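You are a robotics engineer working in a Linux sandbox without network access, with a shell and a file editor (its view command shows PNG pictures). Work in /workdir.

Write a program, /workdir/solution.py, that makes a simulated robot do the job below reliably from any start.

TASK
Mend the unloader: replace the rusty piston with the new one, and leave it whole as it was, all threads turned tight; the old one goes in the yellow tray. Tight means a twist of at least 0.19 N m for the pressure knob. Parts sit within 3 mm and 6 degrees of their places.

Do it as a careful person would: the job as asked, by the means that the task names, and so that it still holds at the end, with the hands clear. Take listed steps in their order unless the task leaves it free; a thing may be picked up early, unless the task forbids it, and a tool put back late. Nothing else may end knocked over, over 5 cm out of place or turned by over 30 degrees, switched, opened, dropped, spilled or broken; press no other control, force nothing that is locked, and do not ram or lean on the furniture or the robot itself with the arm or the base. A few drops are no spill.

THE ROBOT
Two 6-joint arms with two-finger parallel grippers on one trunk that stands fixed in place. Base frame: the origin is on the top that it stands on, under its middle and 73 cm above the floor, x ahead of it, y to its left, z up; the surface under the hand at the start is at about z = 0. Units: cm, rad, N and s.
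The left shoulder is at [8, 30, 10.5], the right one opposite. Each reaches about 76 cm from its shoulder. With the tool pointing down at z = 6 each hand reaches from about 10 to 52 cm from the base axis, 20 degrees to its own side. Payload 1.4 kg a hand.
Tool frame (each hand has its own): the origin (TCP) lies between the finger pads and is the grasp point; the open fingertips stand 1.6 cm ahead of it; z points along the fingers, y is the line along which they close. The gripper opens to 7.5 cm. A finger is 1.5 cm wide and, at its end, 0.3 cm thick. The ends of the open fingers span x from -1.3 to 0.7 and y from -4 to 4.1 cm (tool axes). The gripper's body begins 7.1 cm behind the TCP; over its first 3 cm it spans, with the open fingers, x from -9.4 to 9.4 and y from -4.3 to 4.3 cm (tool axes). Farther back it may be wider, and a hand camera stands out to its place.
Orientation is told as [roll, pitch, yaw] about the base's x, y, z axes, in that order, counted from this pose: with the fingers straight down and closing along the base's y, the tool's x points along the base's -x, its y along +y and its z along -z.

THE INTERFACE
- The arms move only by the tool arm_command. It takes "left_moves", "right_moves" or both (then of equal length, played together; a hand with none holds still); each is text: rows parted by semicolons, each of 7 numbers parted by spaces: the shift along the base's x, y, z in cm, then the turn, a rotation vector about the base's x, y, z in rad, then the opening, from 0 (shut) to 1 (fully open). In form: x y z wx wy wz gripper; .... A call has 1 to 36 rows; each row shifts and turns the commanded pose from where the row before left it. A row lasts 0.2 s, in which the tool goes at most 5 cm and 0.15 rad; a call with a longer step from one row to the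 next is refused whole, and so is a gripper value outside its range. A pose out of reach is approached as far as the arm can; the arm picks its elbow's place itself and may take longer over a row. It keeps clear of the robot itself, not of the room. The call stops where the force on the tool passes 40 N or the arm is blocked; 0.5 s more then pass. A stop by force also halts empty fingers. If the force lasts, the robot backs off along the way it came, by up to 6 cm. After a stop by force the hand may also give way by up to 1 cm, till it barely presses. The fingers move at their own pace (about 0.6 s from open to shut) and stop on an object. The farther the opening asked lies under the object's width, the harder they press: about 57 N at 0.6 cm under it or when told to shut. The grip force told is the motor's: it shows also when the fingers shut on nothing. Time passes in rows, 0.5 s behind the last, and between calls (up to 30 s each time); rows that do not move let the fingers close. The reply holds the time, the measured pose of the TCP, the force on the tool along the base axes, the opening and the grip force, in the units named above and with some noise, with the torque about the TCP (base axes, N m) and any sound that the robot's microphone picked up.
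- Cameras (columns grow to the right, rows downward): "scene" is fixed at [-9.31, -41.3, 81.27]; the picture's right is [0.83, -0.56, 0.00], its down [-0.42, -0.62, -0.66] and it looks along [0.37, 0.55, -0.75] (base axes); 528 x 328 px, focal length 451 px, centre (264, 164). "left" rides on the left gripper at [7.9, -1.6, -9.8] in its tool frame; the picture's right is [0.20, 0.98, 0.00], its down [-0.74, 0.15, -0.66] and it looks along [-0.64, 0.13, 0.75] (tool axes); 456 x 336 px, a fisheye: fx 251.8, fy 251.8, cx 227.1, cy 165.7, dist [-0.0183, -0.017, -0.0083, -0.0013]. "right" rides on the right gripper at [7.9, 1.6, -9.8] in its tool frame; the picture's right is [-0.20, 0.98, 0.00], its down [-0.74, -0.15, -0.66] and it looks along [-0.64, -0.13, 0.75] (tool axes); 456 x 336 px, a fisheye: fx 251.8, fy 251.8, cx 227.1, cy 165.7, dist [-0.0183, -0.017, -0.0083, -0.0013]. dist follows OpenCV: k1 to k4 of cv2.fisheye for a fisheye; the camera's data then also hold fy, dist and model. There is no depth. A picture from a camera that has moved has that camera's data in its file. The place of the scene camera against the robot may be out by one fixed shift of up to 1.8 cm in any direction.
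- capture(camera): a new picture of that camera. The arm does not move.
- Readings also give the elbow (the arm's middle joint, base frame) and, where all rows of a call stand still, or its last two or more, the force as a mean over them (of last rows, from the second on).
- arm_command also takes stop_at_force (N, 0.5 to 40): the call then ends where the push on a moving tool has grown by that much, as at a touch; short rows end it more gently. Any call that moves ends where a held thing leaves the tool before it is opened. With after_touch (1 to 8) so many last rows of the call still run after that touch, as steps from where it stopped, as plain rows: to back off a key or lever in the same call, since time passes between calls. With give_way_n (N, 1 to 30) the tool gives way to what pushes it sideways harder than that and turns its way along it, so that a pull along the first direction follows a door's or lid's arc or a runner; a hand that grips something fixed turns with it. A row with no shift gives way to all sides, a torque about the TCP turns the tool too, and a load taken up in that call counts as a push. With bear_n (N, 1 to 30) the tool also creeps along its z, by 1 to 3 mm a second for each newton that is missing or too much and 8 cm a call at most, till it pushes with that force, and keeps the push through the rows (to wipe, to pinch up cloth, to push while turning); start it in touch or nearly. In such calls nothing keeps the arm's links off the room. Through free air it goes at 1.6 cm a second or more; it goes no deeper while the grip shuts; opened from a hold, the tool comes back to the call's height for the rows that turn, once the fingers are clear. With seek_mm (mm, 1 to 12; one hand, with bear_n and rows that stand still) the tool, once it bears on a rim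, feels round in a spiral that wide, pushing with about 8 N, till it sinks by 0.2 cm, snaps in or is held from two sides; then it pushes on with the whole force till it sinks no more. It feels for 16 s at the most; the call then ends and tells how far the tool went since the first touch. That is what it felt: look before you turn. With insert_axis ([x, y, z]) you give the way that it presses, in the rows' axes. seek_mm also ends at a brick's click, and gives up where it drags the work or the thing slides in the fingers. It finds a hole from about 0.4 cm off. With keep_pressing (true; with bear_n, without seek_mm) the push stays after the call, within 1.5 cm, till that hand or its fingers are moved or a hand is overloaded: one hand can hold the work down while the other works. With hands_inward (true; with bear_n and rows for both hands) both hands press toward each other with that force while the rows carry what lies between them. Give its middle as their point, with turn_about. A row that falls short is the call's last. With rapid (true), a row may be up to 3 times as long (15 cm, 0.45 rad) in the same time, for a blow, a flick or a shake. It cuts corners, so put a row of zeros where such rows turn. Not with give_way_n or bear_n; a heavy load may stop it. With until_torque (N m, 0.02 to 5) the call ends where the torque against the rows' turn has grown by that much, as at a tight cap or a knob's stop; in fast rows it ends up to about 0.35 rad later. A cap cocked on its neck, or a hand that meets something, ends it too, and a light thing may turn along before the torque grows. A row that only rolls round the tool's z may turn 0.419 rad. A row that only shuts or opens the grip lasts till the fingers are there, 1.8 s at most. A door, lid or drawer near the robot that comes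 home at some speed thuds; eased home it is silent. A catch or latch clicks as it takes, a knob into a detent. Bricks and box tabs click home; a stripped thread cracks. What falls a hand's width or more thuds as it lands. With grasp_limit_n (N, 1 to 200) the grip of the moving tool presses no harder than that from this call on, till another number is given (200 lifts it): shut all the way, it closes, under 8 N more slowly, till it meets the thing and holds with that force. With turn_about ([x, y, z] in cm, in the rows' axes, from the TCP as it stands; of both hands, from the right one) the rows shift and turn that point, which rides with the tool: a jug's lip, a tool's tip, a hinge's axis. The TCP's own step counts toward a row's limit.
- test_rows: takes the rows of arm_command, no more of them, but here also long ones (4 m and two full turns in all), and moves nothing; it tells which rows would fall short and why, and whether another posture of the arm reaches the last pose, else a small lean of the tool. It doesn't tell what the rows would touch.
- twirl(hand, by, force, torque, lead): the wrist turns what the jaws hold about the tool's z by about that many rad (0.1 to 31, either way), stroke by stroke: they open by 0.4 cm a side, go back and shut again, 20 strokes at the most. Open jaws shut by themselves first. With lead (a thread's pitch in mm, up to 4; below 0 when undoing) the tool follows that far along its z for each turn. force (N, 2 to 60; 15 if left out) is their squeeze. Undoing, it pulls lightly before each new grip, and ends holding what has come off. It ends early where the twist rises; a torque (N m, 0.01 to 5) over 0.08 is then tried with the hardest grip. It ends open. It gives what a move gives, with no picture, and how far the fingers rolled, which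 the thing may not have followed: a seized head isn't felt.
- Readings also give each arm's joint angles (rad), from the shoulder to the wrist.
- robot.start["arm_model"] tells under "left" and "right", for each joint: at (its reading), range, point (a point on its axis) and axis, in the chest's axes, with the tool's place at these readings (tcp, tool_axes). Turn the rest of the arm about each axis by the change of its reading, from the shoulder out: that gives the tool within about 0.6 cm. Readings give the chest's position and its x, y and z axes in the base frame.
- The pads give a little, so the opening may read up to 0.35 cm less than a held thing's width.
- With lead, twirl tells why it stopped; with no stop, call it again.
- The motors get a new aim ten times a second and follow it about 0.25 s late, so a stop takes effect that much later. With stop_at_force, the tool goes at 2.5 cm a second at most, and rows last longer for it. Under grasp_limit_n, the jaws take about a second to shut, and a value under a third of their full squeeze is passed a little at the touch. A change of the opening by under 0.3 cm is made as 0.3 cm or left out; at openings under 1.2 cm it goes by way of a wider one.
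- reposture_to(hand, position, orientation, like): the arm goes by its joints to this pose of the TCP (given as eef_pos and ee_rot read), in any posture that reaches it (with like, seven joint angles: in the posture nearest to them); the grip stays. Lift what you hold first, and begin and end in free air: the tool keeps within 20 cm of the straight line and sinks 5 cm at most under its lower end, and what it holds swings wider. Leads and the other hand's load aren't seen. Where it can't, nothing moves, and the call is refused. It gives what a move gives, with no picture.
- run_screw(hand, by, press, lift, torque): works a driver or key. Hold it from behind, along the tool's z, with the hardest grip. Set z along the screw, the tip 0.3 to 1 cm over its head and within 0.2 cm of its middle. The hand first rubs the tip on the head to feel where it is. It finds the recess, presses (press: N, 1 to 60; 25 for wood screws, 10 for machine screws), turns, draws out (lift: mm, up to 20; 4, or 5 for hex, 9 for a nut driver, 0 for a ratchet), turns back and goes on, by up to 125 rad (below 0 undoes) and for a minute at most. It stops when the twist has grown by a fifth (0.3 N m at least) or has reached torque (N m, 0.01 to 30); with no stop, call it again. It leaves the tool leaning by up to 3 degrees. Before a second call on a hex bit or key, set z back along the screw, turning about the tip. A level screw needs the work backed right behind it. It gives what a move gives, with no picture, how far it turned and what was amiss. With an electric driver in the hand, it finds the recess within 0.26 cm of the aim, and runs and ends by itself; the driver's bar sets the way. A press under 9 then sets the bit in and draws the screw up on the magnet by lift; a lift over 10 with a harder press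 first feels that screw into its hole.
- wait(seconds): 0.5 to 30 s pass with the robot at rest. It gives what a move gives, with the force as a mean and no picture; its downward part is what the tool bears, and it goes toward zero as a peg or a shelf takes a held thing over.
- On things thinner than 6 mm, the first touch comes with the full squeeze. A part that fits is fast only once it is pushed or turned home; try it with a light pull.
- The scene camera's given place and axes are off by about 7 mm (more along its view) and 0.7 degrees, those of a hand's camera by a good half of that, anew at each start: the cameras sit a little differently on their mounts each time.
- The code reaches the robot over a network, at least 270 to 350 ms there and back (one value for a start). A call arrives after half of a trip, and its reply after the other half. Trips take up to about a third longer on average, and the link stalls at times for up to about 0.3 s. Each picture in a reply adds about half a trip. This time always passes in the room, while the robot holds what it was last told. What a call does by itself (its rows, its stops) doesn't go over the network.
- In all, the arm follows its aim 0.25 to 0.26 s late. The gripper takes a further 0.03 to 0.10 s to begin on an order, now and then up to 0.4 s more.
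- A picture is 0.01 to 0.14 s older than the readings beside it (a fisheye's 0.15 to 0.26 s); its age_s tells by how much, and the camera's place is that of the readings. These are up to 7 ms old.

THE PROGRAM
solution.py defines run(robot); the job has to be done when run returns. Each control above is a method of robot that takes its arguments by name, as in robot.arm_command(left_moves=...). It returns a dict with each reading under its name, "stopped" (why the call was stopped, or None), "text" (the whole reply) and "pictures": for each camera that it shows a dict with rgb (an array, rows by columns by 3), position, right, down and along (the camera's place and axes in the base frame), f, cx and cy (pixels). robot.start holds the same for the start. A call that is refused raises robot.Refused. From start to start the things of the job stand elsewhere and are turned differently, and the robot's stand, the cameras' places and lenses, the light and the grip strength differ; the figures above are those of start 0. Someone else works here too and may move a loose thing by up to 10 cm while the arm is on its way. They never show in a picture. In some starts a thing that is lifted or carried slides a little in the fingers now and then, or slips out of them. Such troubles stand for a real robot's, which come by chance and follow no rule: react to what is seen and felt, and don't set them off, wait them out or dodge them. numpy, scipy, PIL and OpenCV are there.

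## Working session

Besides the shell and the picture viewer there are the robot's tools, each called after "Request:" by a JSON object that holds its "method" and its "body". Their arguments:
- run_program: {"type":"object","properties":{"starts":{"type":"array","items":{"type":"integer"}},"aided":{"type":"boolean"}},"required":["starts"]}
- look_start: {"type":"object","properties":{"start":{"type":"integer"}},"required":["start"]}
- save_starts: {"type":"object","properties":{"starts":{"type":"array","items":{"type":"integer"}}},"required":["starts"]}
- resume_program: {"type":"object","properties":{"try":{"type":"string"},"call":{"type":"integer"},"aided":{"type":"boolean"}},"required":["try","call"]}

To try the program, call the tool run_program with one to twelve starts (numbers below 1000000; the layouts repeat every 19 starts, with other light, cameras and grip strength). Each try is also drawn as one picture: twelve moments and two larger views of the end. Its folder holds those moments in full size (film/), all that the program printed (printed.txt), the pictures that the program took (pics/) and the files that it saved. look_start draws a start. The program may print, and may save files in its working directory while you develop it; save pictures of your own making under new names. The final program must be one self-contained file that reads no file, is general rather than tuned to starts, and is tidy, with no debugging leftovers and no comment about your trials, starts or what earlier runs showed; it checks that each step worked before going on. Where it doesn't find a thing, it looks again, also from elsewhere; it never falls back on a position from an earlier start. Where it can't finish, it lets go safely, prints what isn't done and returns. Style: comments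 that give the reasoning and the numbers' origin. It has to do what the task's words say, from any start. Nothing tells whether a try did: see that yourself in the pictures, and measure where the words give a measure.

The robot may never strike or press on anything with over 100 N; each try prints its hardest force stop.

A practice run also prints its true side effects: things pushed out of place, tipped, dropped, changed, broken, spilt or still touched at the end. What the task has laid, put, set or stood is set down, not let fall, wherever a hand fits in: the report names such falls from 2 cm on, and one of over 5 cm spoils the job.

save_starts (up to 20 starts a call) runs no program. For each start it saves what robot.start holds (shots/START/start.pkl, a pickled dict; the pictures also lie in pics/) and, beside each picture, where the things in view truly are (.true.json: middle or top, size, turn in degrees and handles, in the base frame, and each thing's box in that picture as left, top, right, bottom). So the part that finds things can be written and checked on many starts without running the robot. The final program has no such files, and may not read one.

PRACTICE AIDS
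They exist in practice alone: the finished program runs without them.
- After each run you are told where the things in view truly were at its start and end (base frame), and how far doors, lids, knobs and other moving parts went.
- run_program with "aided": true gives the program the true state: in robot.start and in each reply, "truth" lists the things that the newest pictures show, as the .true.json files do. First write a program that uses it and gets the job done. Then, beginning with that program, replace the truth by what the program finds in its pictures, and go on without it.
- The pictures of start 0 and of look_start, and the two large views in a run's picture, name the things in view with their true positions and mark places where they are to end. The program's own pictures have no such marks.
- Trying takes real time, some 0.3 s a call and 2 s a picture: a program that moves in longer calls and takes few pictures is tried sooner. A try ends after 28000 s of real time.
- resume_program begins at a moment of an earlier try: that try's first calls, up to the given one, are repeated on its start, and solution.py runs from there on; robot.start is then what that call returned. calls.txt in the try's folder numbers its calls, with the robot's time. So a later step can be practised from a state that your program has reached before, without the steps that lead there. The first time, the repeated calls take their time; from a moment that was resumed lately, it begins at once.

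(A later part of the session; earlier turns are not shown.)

```bash
cd /workdir; ls; wc -l src/*.py
```

```text
__pycache__
aft.py
anom.py
build.py
cam.py
dev.py
ds.py
ed.py
fing.pkl
fingM.pkl
fit.py
fits.pkl
fits2.pkl
harness.py
kin.py
mont.py
old_60_job.txt
pics
runs
shots
sol.py
solution.py
solution_prev.py
src
start0
t1.py
t10.py
t11.py
t12.py
t2.py
t20.py
t21.py
t22.py
t23.py
t24.py
t25.py
t26.py
t27.py
t28.py
t29.py
t3.py
t30.py
t31.py
t32.py
t33.py
t34.py
t35.py
t4.py
t40.py
t41.py
t42.py
t43.py
t44.py
t45.py
t46.py
t47.py
t48.py
t49.py
t5.py
t6.py
t7.py
t8.py
t9.py
v
  328 src/10_basics.py
  220 src/20_view.py
  154 src/30_find.py
  306 src/40_arm.py
  254 src/50_bench.py
  164 src/55_plan.py
  599 src/60_job.py
 2025 total
```

```bash
cd /workdir; cat src/60_job.py
```

```text
# ------------------------------------------------------------------------------ the job

TIGHT = 0.5  # N m read at the wrist: the 0.19 asked for, plus the joint's friction, plus margin


class Job:
    def __init__(self, robot):
        self.robot = robot
        left, right = self.arms = Arm(robot, "left"), Arm(robot, "right")
        left.other, right.other = right, left
        self.knob, self.spring, self.guide, self.old, self.new = self.parts = make_parts()
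        self.bench = self.main = None
        self.beneath = {self.guide: self.new, self.spring: self.guide, self.knob: self.spring}
        self.steps = ([(part, "bench") for part in (self.knob, self.spring, self.guide)] + [(self.old, "tray")]
                      + [(part, "valve") for part in (self.new, self.guide, self.spring, self.knob)])

    @property
    def out(self):
        return next((arm for arm in self.arms if arm.out), None)

    def mend(self):
        self.survey()
        while self.steps:
            self.bring(*self.steps[0])
            self.steps.pop(0)

    def bring(self, part, goal):
        """Get a part to the bench, the tray or the valve, or just to the side. What is held
        awkwardly, or by the wrong hand, is set down on the way and taken anew."""
        beneath = self.beneath.get(part) if goal == "valve" else None
        for _ in range(20):
            if goal == "bench" == part.place:
                return
            target = self.bench.tray.centre if goal == "tray" else self.bench.valve.foot
            arms = sorted(self.arms, key=lambda arm: apart(arm.base, target))
            if goal == "tray" and self.in_tray(part) and not plan_grasp(self.bench, arms, part, part.solid, True):
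                return  # it has fallen in by itself, where the fingers hardly fit
            try:
                if part.place == "valve":
                    self.take_from_valve(part)
                elif part.place == "bench":
                    grasp = plan_grasp(self.bench, arms, part, part.solid)
                    if grasp is None and goal != "side":
                        self.make_room(part)
                    if grasp is None or not self.take_from_bench(grasp, part):
                        continue
                if goal == "tray" and self.scrap(self.out, part):
                    return
                if goal == "valve" and self.insert(self.out, part, beneath):
                    return
                if part.place == "hand":
                    self.park(self.out, part, arms)
                if goal == "side":
                    return
                if beneath and beneath.solid is None and not self.restore(beneath):
                    beneath = None  # it is there, and only does not show from over the valve
            except Blocked as trouble:
                print(f"Planning anew: {trouble}.")
            except Lost as loss:
                self.recover(part, at(loss.args[0], 0.0))
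        raise Failed(f"the {part.name} does not get to the {goal}")

    def restore(self, part):
        """Seek a part that no longer shows in the valve, and fit it again. True if it had come out."""
        self.recover(part, self.bench.valve.foot)
        gone = part.place == "bench"
        self.bring(part, "valve")
        return gone

    def withdraw(self):
        """Set down whatever a hand still holds, and get the hands clear."""
        arm, troubles = self.out, (Failed, Lost, self.robot.Refused)
        if arm is None:
            return
        if arm.load is not None:
            part = next(part for part in self.parts if part.place == "hand")
            with suppress(*troubles):
                if apart(arm.pose().point, self.bench.valve.foot) > 1.0:
                    self.park(arm, part, [arm])
            with suppress(*troubles):
                if arm.load is not None:
                    self.press_down(arm, arm.pose(), -0.8)
                    self.let_go(arm, part, "bench")
        with suppress(*troubles):
            self.rest(arm)

    # --- getting about

    def rest(self, arm):
        """Fold an arm up in front of its own shoulder, out of the other one's way."""
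        pose = Pose(at(arm.base + [15.0, 3.0 * np.sign(arm.base[1]), 0.0], 16.0), 0.0)
        if arm.out:
            self.travel(arm, pose)
            arm.out = False
        else:
            self.straight(arm, pose, 3.5)

    def travel(self, arm, goal):
        if arm.other.out:
            self.rest(arm.other)
        arm.out = True
        arm.trim *= 0.5  # most of it was friction, which the next move changes
        poses = route(self.bench, arm, goal)
        if poses is None or not arm.follow(poses):
            arm.barred.append(goal)
            raise Blocked(f"the {arm.side} hand has no clear way to {np.round(goal.point, 1)}")

    def gets_to(self, arm, goal):
        """Travel to a pose that the job can do without. True if the hand is there."""
        with suppress(Blocked):
            if route(self.bench, arm, goal) is not None and arm.permits(goal):
                self.travel(arm, goal)
                return True
        return False

    def straight(self, arm, goal, step=1.0):
        """A slow move along a line that the caller knows to be free."""
        poses = arm.path(arm.pose(), goal, step)
        if poses is None:
            raise Blocked(f"the {arm.side} hand cannot reach {np.round(goal.point, 1)}")
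        arm.follow(poses)

    def rise(self, arm, height):
        """Straight up, till the lowest point of hand and load is at a height."""
        goal = raised(arm, arm.pose(), height)
        if goal.point[2] > arm.pose().point[2]:
            self.straight(arm, goal)

    def valve_spin(self, arm, part, point):
        """The best spin for lifting a part out of the valve or lowering it in."""
        poses = [Pose(point, spin) for spin in SPINS]
        for n in ranked(self.bench, arm, poses, part, part.opening, part.clear - part.seat + 0.6):
            return poses[n].spin
        raise Failed("the valve is out of reach")

    # --- looking

    def coloured(self, view):
        if self.bench is not None:
            return self.bench.colour(view)
        places = grid(np.arange(10.0, 36.0), span(20.0, 1.0))
        balance(view, places[view.sees(places)])
        return view

    def look(self, arm):
        return self.coloured(arm.look())

    def scene(self):
        return self.coloured(View(self.robot.capture(camera="scene")["pictures"]["scene"]))

    def survey(self):
        """Find the valve, calibrate both arms on it, and find the leaflet, the tray and the new piston."""
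        scenes = [self.scene()]
        for arm in self.arms:
            arm.grip = FULL_OPENING
            self.rest(arm)
        scenes.insert(0, self.scene())
        for valve in filter(None, (find_valve(view, self.knob) for view in chain(scenes, self.glances()))):
            self.start_from(valve)
            self.main, helper = sorted(self.arms, key=lambda arm: apart(arm.base, valve.foot))
            looks = self.calibrate(self.main)
            if len(self.main.sightings) >= 3:
                break
            self.rest(self.main)
            self.main.uncalibrate()
            self.bench = None
        else:
            raise Failed("the valve is nowhere to be seen")
        valve = self.main.rebase(valve)
        self.start_from(valve)
        views = [arm.placed(view, arm.tool(read)) for arm, view, read in looks + self.calibrate(helper)]
        scenes = [view for view in scenes if anchor_on_knob(view, valve)]
        self.bench.leaflet = find_leaflet(views + scenes, self.bench) or self.bench.leaflet
        self.locate_tray(views + scenes, valve.foot)
        sightings = [find_part(view, self.new, self.bench, at(view.eye, 0.0), 35.0, fallen=False) for view in views]
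        if not self.locate(self.new, valve.foot, max(sightings, key=lambda sighting: sighting[0])):
            raise Failed("the new piston is nowhere to be seen")

    def start_from(self, valve):
        """Take a valve, with its parts in it and its knob on, as the middle of the bench."""
        self.bench = Bench(valve, self.parts)
        for part in (self.spring, self.guide, self.old):
            part.solid = part.placed(at(valve.foot, part.seat))
        self.knob.solid = self.knob.placed(at(valve.foot, KNOB_SEAT))

    def glances(self):
        """Pictures of the bench's middle from each hand, taken high over all that stands there."""
        for (x, y, spin), arm in product(((18.0, 14.0, 0.0), (20.0, 8.0, 0.8), (22.0, 12.0, -0.6)), self.arms):
            side = np.sign(arm.base[1])
            self.straight(arm, Pose(np.array([x, side * y, 16.0]), side * spin), 3.5)
            view = self.look(arm)
            self.rest(arm)
            yield view

    def calibrate(self, arm):
        """Look at the valve from all round and fit the arm's model to what it shows.

        Gives the looks: the arm, each picture, and the tool's pose as it was read.
        """
        valve, solids, looks = self.bench.valve, self.bench.solids(), []
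        # The first look is from well clear, as the valve's place may be 3 cm off until then.
        for swing, back, height in ((0.0, 9.0, 16.0), (0.8, 7.0, 13.8), (1.6, 2.5, 13.8), (0.0, 1.0, 13.8),
                                    (-1.6, 2.5, 13.8), (-0.8, 7.0, 13.8)):
            yaw = arm.bearing(valve.foot) + swing
            point = at(valve.foot - back * heading(yaw), height)
            pose = arm.leaned(Pose(point, yaw - arm.bearing(point)), 0.5 if looks else 0.8)
            if pose is None or self.bench.clearance(arm.skin(pose)) < 1.2 or not self.gets_to(arm, pose):
                continue
            view = self.look(arm)
            looks.append((arm, view, arm.read))
            # In the mean of the pictures the fingers stay sharp and all else blurs.
            mean = copy(view)
            mean.rgb = np.mean([view.rgb for _, view, _ in looks], 0)
            arm.mount = measure_mount(self.coloured(mean), arm.told_mount) or arm.mount
            if anchor_on_knob(arm.placed(view, arm.tool()), valve) and swing_onto_plate(view, valve, solids):
                information = sight_valve(view, valve, solids, (1.0, 0.1), with_disc=True)
                if information is not None:
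                    arm.note_sighting(view, information)
                    arm.calibrate(valve)
            if arm is self.main and not arm.sightings:
                break  # it is not there, so the closer looks would be blind moves
        return looks

    def look_at_valve(self, arm):
        """Look, and take the arm's last bit of error here out by the valve's plate."""
        view = self.look(arm)
        solids = self.bench.solids() + ([] if arm.load is None else [arm.held()])
        eye, axes = view.eye, view.axes
        if sight_valve(view, self.bench.valve, solids, (0.2, 0.003)) is not None:
            top = at(self.bench.valve.foot, 7.0)
            arm.shift = arm.shift + top - (eye + axes @ view.axes.T @ (top - view.eye))
        return arm.placed(view, arm.tool())

    def measure_load(self, arm, part, view):
        if part is not self.old:  # nothing has to fit with that one, and its rust blurs its edges
            arm.hold(part, find_load(view, part, arm.held(), arm.tool()[1]).in_axes(*arm.tool()))

    def sweep(self, near):
        """Pictures of the bench, first round a place; in the end each spot has been seen from two sides."""
        places = self.bench.places(2.0)
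        worth = np.exp(-apart(places, near) / 10.0)
        options = list(viewpoints(self.bench, [arm for arm in self.arms if arm.load] or self.arms, places))
        for _ in range(min(len(options), 20)):
            gains = [worth @ shown * (1.0 if arm.out else 0.5) for arm, _, shown in options]
            arm, pose, shown = options.pop(np.argmax(gains))
            if arm.load is None:
                arm.grip = FULL_OPENING
            if self.gets_to(arm, pose):
                worth[shown] *= 0.1
                yield self.look(arm)

    def locate_tray(self, views, near):
        more = self.sweep(near)
        while (tray := find_tray(views, self.bench)) is None:
            views = views + [next(more, None)]
            if views[-1] is None:
                raise Failed("the yellow tray is nowhere to be seen")
        self.bench.tray = tray

    def locate(self, part, near, best=(0.0, None)):
        """Sweep the bench till a part shows plainly; else its best likeness has to do. False if there is none."""
        views = self.sweep(near)
        while best[0] < PLAIN * part.sure and (view := next(views, None)):
            best = max(best, find_part(view, part, self.bench, at(view.eye, 0.0), 28.0), key=lambda found: found[0])
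        part.solid = best[1]
        return part.solid is not None

    def recover(self, part, near):
        """Find a part that has slipped out of the fingers or is not where it was."""
        arm, foot = self.out, self.bench.valve.foot
        part.place, part.solid = "bench", None
        arm.set_grip(max(part.opening, arm.opening))
        self.rise(arm, TRANSIT)
        over_valve = arm is self.main and apart(near, foot) < 3.0
        seated = part.placed(at(foot, part.seat))
        if over_valve:
            self.travel(arm, Pose(at(foot, part.clear + part.height + FINGERTIP + 0.5), arm.pose().spin))
            score, solid = find_in_valve(self.look_at_valve(arm), part, self.bench)
            if score > IN_VALVE:
                part.place = "valve"
                part.solid = solid if solid.foot[2] > part.seat + 0.3 and part is not self.old else seated
                return
        if not self.locate(part, near):
            if not over_valve:
                raise Failed(f"the {part.name} is lost")
            part.place, part.solid = "valve", seated  # the fingers will tell

    def notice_changes(self, view, arm, part, place):
        """Someone may have moved the tray or another part to where the hand is about to go down."""
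        self.bench.tray = find_tray([view], self.bench) or self.bench.tray
        for other in self.parts:
            if other.place == "bench" and other is not part and apart(other.solid.middle, place) < 17.0:
                score, solid = find_part(view, other, self.bench, at(place, 0.0), 6.0, fallen=False,
                                         solids=[arm.held()] if arm.load else [])
                if score > PLAIN * other.sure and apart(solid.middle, other.solid.middle) > 2.0:
                    other.solid = solid

    def resight(self, view, part, radius):
        """Note where a part on the bench is now. True if that is about where it was thought to be."""
        known = part.solid
        doubt = 2.0 if known.tilt < 0.1 else 3.5  # a lying piston may have been taken head for tail
        score, solid = find_part(view, part, self.bench, at(known.middle, 0.0), doubt, likely=known.axis)
        if score < PLAIN * part.sure and radius > doubt:
            score, farther = find_part(view, part, self.bench, at(known.middle, 0.0), radius, likely=known.axis)
            solid = farther if score > PLAIN * part.sure else solid
            if solid is None:
                raise Lost(known.middle)
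        part.solid = solid or known
        return apart(part.solid.middle, known.middle) < 1.2 and part.solid.axis @ known.axis > 0.95

    # --- taking

    def grasp(self, arm, part):
        """Shut the fingers on a part. The grip has to read its width; on a fallen part, any width."""
        opening = arm.grip
        if not arm.set_grip(0.0, part.width) and (part.solid.tilt < 0.1 or arm.opening < 0.8):
            arm.set_grip(opening)
            raise Lost(part.solid.middle)
        load = part.solid.in_axes(*arm.tool())
        # The fingers centre the part between them and square its side or its ends to their pads.
        axis = load.axis * ([1, 0, 1] if abs(load.axis[1]) < 0.75 else Y)
        arm.hold(part, part.about(load.middle * [1, 0, 1], unit(axis)))
        part.place, part.solid = "hand", None

    def take_from_valve(self, part):
        """Lift a part till it hangs free over the valve."""
        arm, point = self.main, part.solid.foot + part.hold * UP
        pose = Pose(point, -1.7 if part is self.knob else self.valve_spin(arm, part, point))
        arm.grip = part.opening
        self.travel(arm, raised(arm, pose, part.solid.foot[2] + part.height + 1.0))
        self.look_at_valve(arm)
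        if part is self.knob:
            self.unscrew(arm)
        else:
            self.straight(arm, pose)
            arm.settle(pose, 0.1)
            self.look_at_valve(arm)
            arm.settle(pose, 0.1)
            self.grasp(arm, part)
        self.straight(arm, Pose(at(self.bench.valve.foot, part.clear + 0.8), arm.pose().spin), 0.5)
        self.measure_load(arm, part, self.look_at_valve(arm))

    def aim(self, grasp, part):
        """Look, and give the grasp's pose as it then is; None if it has to be planned anew."""
        view = self.look(grasp.arm)
        if not self.resight(view, part, 12.0):
            return None
        self.notice_changes(view, grasp.arm, part, part.solid.middle)
        pose = grasp_pose(grasp, part, part.solid)
        return pose if pose and merit(self.bench, grasp.arm, pose, part, grasp.opening) is not None else None

    def take_from_bench(self, grasp, part):
        """Lift a part, with a look at each stage of the way down. False if the grasp has to be planned anew."""
        arm, pose = grasp.arm, grasp_pose(grasp, part, part.solid)
        # With its camera's side low the hand looks along the bench, which tells no distances.
        sighted = grasp.pitch <= 0
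        arm.grip = grasp.opening
        self.travel(arm, raised(arm, pose if sighted else Pose(pose.point, pose.spin), TRANSIT + 0.5))
        if not (pose := self.aim(grasp, part)):
            return False
        self.travel(arm, raised(arm, pose, part.solid.middle[2] + part.solid.extent(UP) + 1.0))
        if sighted and not (pose := self.aim(grasp, part)):
            return False
        # Round a fallen part the fingertips come close to the bench, so the last bit goes by touch.
        short = 0.6 if part.solid.tilt > 0.1 or grasp.pitch else 0.0
        self.straight(arm, lifted(pose, short))
        arm.settle(lifted(pose, short), 0.15)
        if sighted and not self.resight(self.look(arm), part, 2.0):
            return False
        pose = grasp_pose(grasp, part, part.solid) or pose
        arm.settle(lifted(pose, short), 0.12)
        if short:
            self.press_down(arm, lifted(pose, short), pose.point[2] + 0.1)
        self.grasp(arm, part)
        self.rise(arm, 2.5)
        self.measure_load(arm, part, self.look(arm))
        return True

    def make_room(self, part):
        """Move the nearest other part away from one that no hand can get at."""
        others = [other for other in self.parts if other.place == "bench" and other is not part
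                  and apart(other.solid.middle, part.solid.middle) < 7.0 and not self.in_tray(other)]
        if not others:
            raise Failed(f"no hand can get at the {part.name}")
        self.bring(min(others, key=lambda other: apart(other.solid.middle, part.solid.middle)), "side")

    # --- setting down

    def press_down(self, arm, pose, lowest, steer_above=-np.inf):
        """Go down from a pose in steps till something holds the tip up; gives the pose asked last.

        The arm is a spring of about 3.5 N a cm, so a step or two too many press with 2 N.
        """
        height = arm.pose().point[2]
        while height > lowest:
            pose = lifted(pose, -0.4)
            arm.follow([pose])
            height, before = arm.pose().point[2], height
            if before - height < 0.14 and height - pose.point[2] > 0.45:
                break
            if height > steer_above:
                arm.trim += 0.6 * arm.error(pose) * [1, 1, 0, 1, 1, 1]
        return pose

    def relax(self, arm):
        """Take the strain off the arm, so that it does not spring when the fingers open."""
        pose = arm.pose()
        arm.trim *= 0.5
        arm.follow([lifted(pose, -0.1)])

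    def let_go(self, arm, part, place):
        self.relax(arm)
        part.place, part.solid = place, arm.held()
        arm.empty()
        arm.set_grip(np.clip(arm.opening + SPARE, part.opening, FULL_OPENING))

    def set_down(self, arm, part, choose_pose):
        """Carry the load to where a function says, and set it down if that place still is good
        in a close picture. False if the function knows no place."""
        for _ in range(4):
            pose = choose_pose()
            if pose is None:
                break
            self.travel(arm, raised(arm, pose, TRANSIT))
            view, floor = self.look(arm), self.bench.floor(pose.point)[2]
            self.measure_load(arm, part, view)
            if floor > 0 and find_tray([view], self.bench) is None:
                self.locate_tray([view], pose.point)
                continue
            self.notice_changes(view, arm, part, pose.point)
            if self.bench.floor(pose.point)[2] != floor or merit(self.bench, arm, pose, part, part.opening) is None:
                continue
            # A leaning hand looks down along its load, so that a slide hardly shows.
            above = lifted(pose, 0.8 + abs(arm.pitch))
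            self.straight(arm, above)
            self.press_down(arm, above, floor - 0.8)
            solid = landed(arm, part, pose._replace(point=at(arm.pose().point, floor)))
            self.let_go(arm, part, "bench")
            part.solid = solid
            self.rise(arm, TRANSIT + 0.5)
            self.resight(self.look(arm), part, 2.0)
            return True
        return False

    def park(self, arm, part, arms):
        if not self.set_down(arm, part, lambda: parking_pose(self.bench, arm, part, arms)):
            raise Failed(f"there is no free spot for the {part.name}")

    def scrap(self, arm, part):
        """True if the part has been set down in the tray and is seen there."""
        return self.set_down(arm, part, lambda: tray_pose(self.bench, arm, part)) and self.in_tray(part)

    def in_tray(self, part):
        return part.place == "bench" and self.bench.to_tray(part.solid.middle - 20 * UP) < -0.8

    # --- fitting

    def wiggle(self, arm, pose, radius):
        """Circle round a pose that presses lightly. True if the part sank."""
        height = arm.pose().point[2]
        ring = radius * heading(np.linspace(0, 2.25 * np.pi, 10))
        arm.follow([pose._replace(point=pose.point + offset) for offset in ring] + [pose])
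        return arm.pose().point[2] < height - 0.2

    def lower_in(self, arm, part, pose):
        """Lower a part that hangs over the valve. True if it came down to its seat."""
        for _ in range(4):
            pose = self.press_down(arm, pose, part.seat - 0.8, steer_above=part.entry - 0.2)
            near_seat = arm.pose().point[2] < part.seat + 0.22
            # Friction swallows some 1.5 mm of each circle.
            if not any(self.wiggle(arm, pose, radius) for radius in ((0.3,) if near_seat else (0.3, 0.45, 0.6))):
                break
        return abs(arm.pose().point[2] - part.seat) < 0.3

    def holds_squarely(self, arm, part):
        """In any other grasp the fingers would meet the valve before the part is seated."""
        return arm is self.main and -arm.load.axis[2] > np.cos(0.15) and arm.tip[2] > part.hold - 0.5

    def insert(self, arm, part, beneath):
        """Fit a part into the valve, over the one beneath. True if it sits, by touch and in the picture."""
        if not self.holds_squarely(arm, part):
            return False
        foot = self.bench.valve.foot
        spin = 1.7 if part is self.knob else self.valve_spin(arm, part, at(foot, part.seat))
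        hover = Pose(at(foot, part.clear + 0.7), spin)
        # It comes in so high that it clears the valve even if it has slid on the way.
        self.travel(arm, lifted(hover, arm.slide))
        self.measure_load(arm, part, self.look_at_valve(arm))
        for _ in range(3):
            self.straight(arm, hover, 0.5)
            for _ in range(2):
                view = self.look_at_valve(arm)
                self.measure_load(arm, part, view)
                if not self.holds_squarely(arm, part):
                    return False
                missing = beneath and find_in_valve(view, beneath, self.bench, [arm.held()])[0] < IN_VALVE
                arm.settle(arm.leaned(hover, 0.5), 0.08)
            if missing:
                beneath.solid = None
                return False
            pose = Pose(at(foot, part.entry + 0.7), spin)
            if part.clear > part.entry + 1.0:
                self.straight(arm, pose, 0.4)
            else:
                pose = hover
            if self.lower_in(arm, part, pose):
                break
        else:
            self.straight(arm, hover, 0.5)
            return False
        if part is self.knob:
            home = self.screw_on(arm)
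        else:
            self.let_go(arm, part, "valve")
            home, part.solid = True, part.placed(at(foot, part.seat))
        self.rise(arm, part.solid.foot[2] + part.height + 1.0)
        score, solid = find_in_valve(self.look_at_valve(arm), part, self.bench)
        if score > IN_VALVE and solid.foot[2] > part.solid.foot[2] + 0.35:
            home, part.solid = False, solid
        return home

    # --- the knob

    def stroke_range(self, arm):
        """The least and the most spin that the wrist allows round the knob."""
        point = at(self.bench.valve.foot, KNOB_SEAT + self.knob.hold + 1.0)
        spins = [spin for spin in span(2.2, 0.05) if arm.leaned(Pose(point, spin), 0.04) is not None]
        if not spins:
            raise Failed("the knob is out of reach")
        return spins[0] + 0.1, spins[-1] - 0.1

    def grip_knob(self, arm, spin):
        """Swing the open hand round the knob and take hold of it."""
        pose = Pose(self.knob.solid.foot + self.knob.hold * UP, spin)
        arm.follow(arm.path(arm.pose(), pose, step=1.0, angle=0.3), rapid=True)
        arm.settle(pose, 0.15, tries=2)
        self.grasp(arm, self.knob)

    def free_knob(self, arm, height):
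        """Let go of the knob, whose foot now is at this height."""
        self.knob.place, self.knob.solid = "valve", self.knob.placed(at(self.bench.valve.foot, height))
        arm.empty()
        arm.set_grip(FULL_OPENING)

    def unscrew(self, arm):
        """Undo the knob stroke by stroke, till it comes up with the hand."""
        low, high = self.stroke_range(arm)
        for _ in range(14):
            height = self.knob.solid.foot[2]
            self.grip_knob(arm, low)
            start = arm.pose()
            rise = np.clip(self.knob.seat - height, 0, (high - low) / (2 * np.pi) * THREAD_PITCH)
            end = Pose(start.point + rise * UP, high)
            arm.follow(arm.path(start, end, angle=0.25), rapid=True)
            before = arm.pose().point[2]
            # A pull of about 3 N lifts it once it has left the thread.
            arm.follow(arm.path(end, lifted(end, 0.9), step=0.45))
            if arm.pose().point[2] > before + 0.4:
                return
            self.free_knob(arm, height + rise)
        raise Failed("the knob does not come off")

    def screw_on(self, arm):
        """Turn the held knob till it is tight, and let go. True if that took the whole thread."""
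        low, high = self.stroke_range(arm)
        turned = 0.0
        for stroke in range(12):
            if stroke:
                self.grip_knob(arm, high)
            start = arm.pose()
            # It is pressed down lightly, so that the thread takes.
            pose, firm = lifted(start, -0.5), 0
            while pose.spin > low and firm < 2:
                # The wrist twists by 9 N m a rad, and the knob stiffens over its last 0.17 rad.
                # So near the thread's end the steps are shorter than that, and shorter still in it.
                free = THREAD_TURN - 1.0 - turned - (start.spin - pose.spin)
                step = 0.025 if arm.twist > 0.17 else max(free, 0.13)
                end = pose._replace(spin=max(pose.spin - step, low))
                arm.follow([pose] + arm.path(pose, end, angle=0.25), rapid=True)
                pose, firm = end, firm + 1 if arm.twist > TIGHT else 0
            turned += start.spin - arm.pose().spin
            if firm == 2:
                self.relax(arm)
            self.free_knob(arm, max(self.knob.seat - turned / (2 * np.pi) * THREAD_PITCH, KNOB_SEAT))
            if firm == 2:
                return turned > THREAD_TURN - np.pi
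        return False


def run(robot):
    job = Job(robot)
    try:
        job.mend()
    except (Failed, robot.Refused) as trouble:
        left = ", ".join(f"{part.name} to the {goal}" for part, goal in job.steps)
        print(f"Stopped: {trouble}. Not done: {left}.")
    job.withdraw()
```

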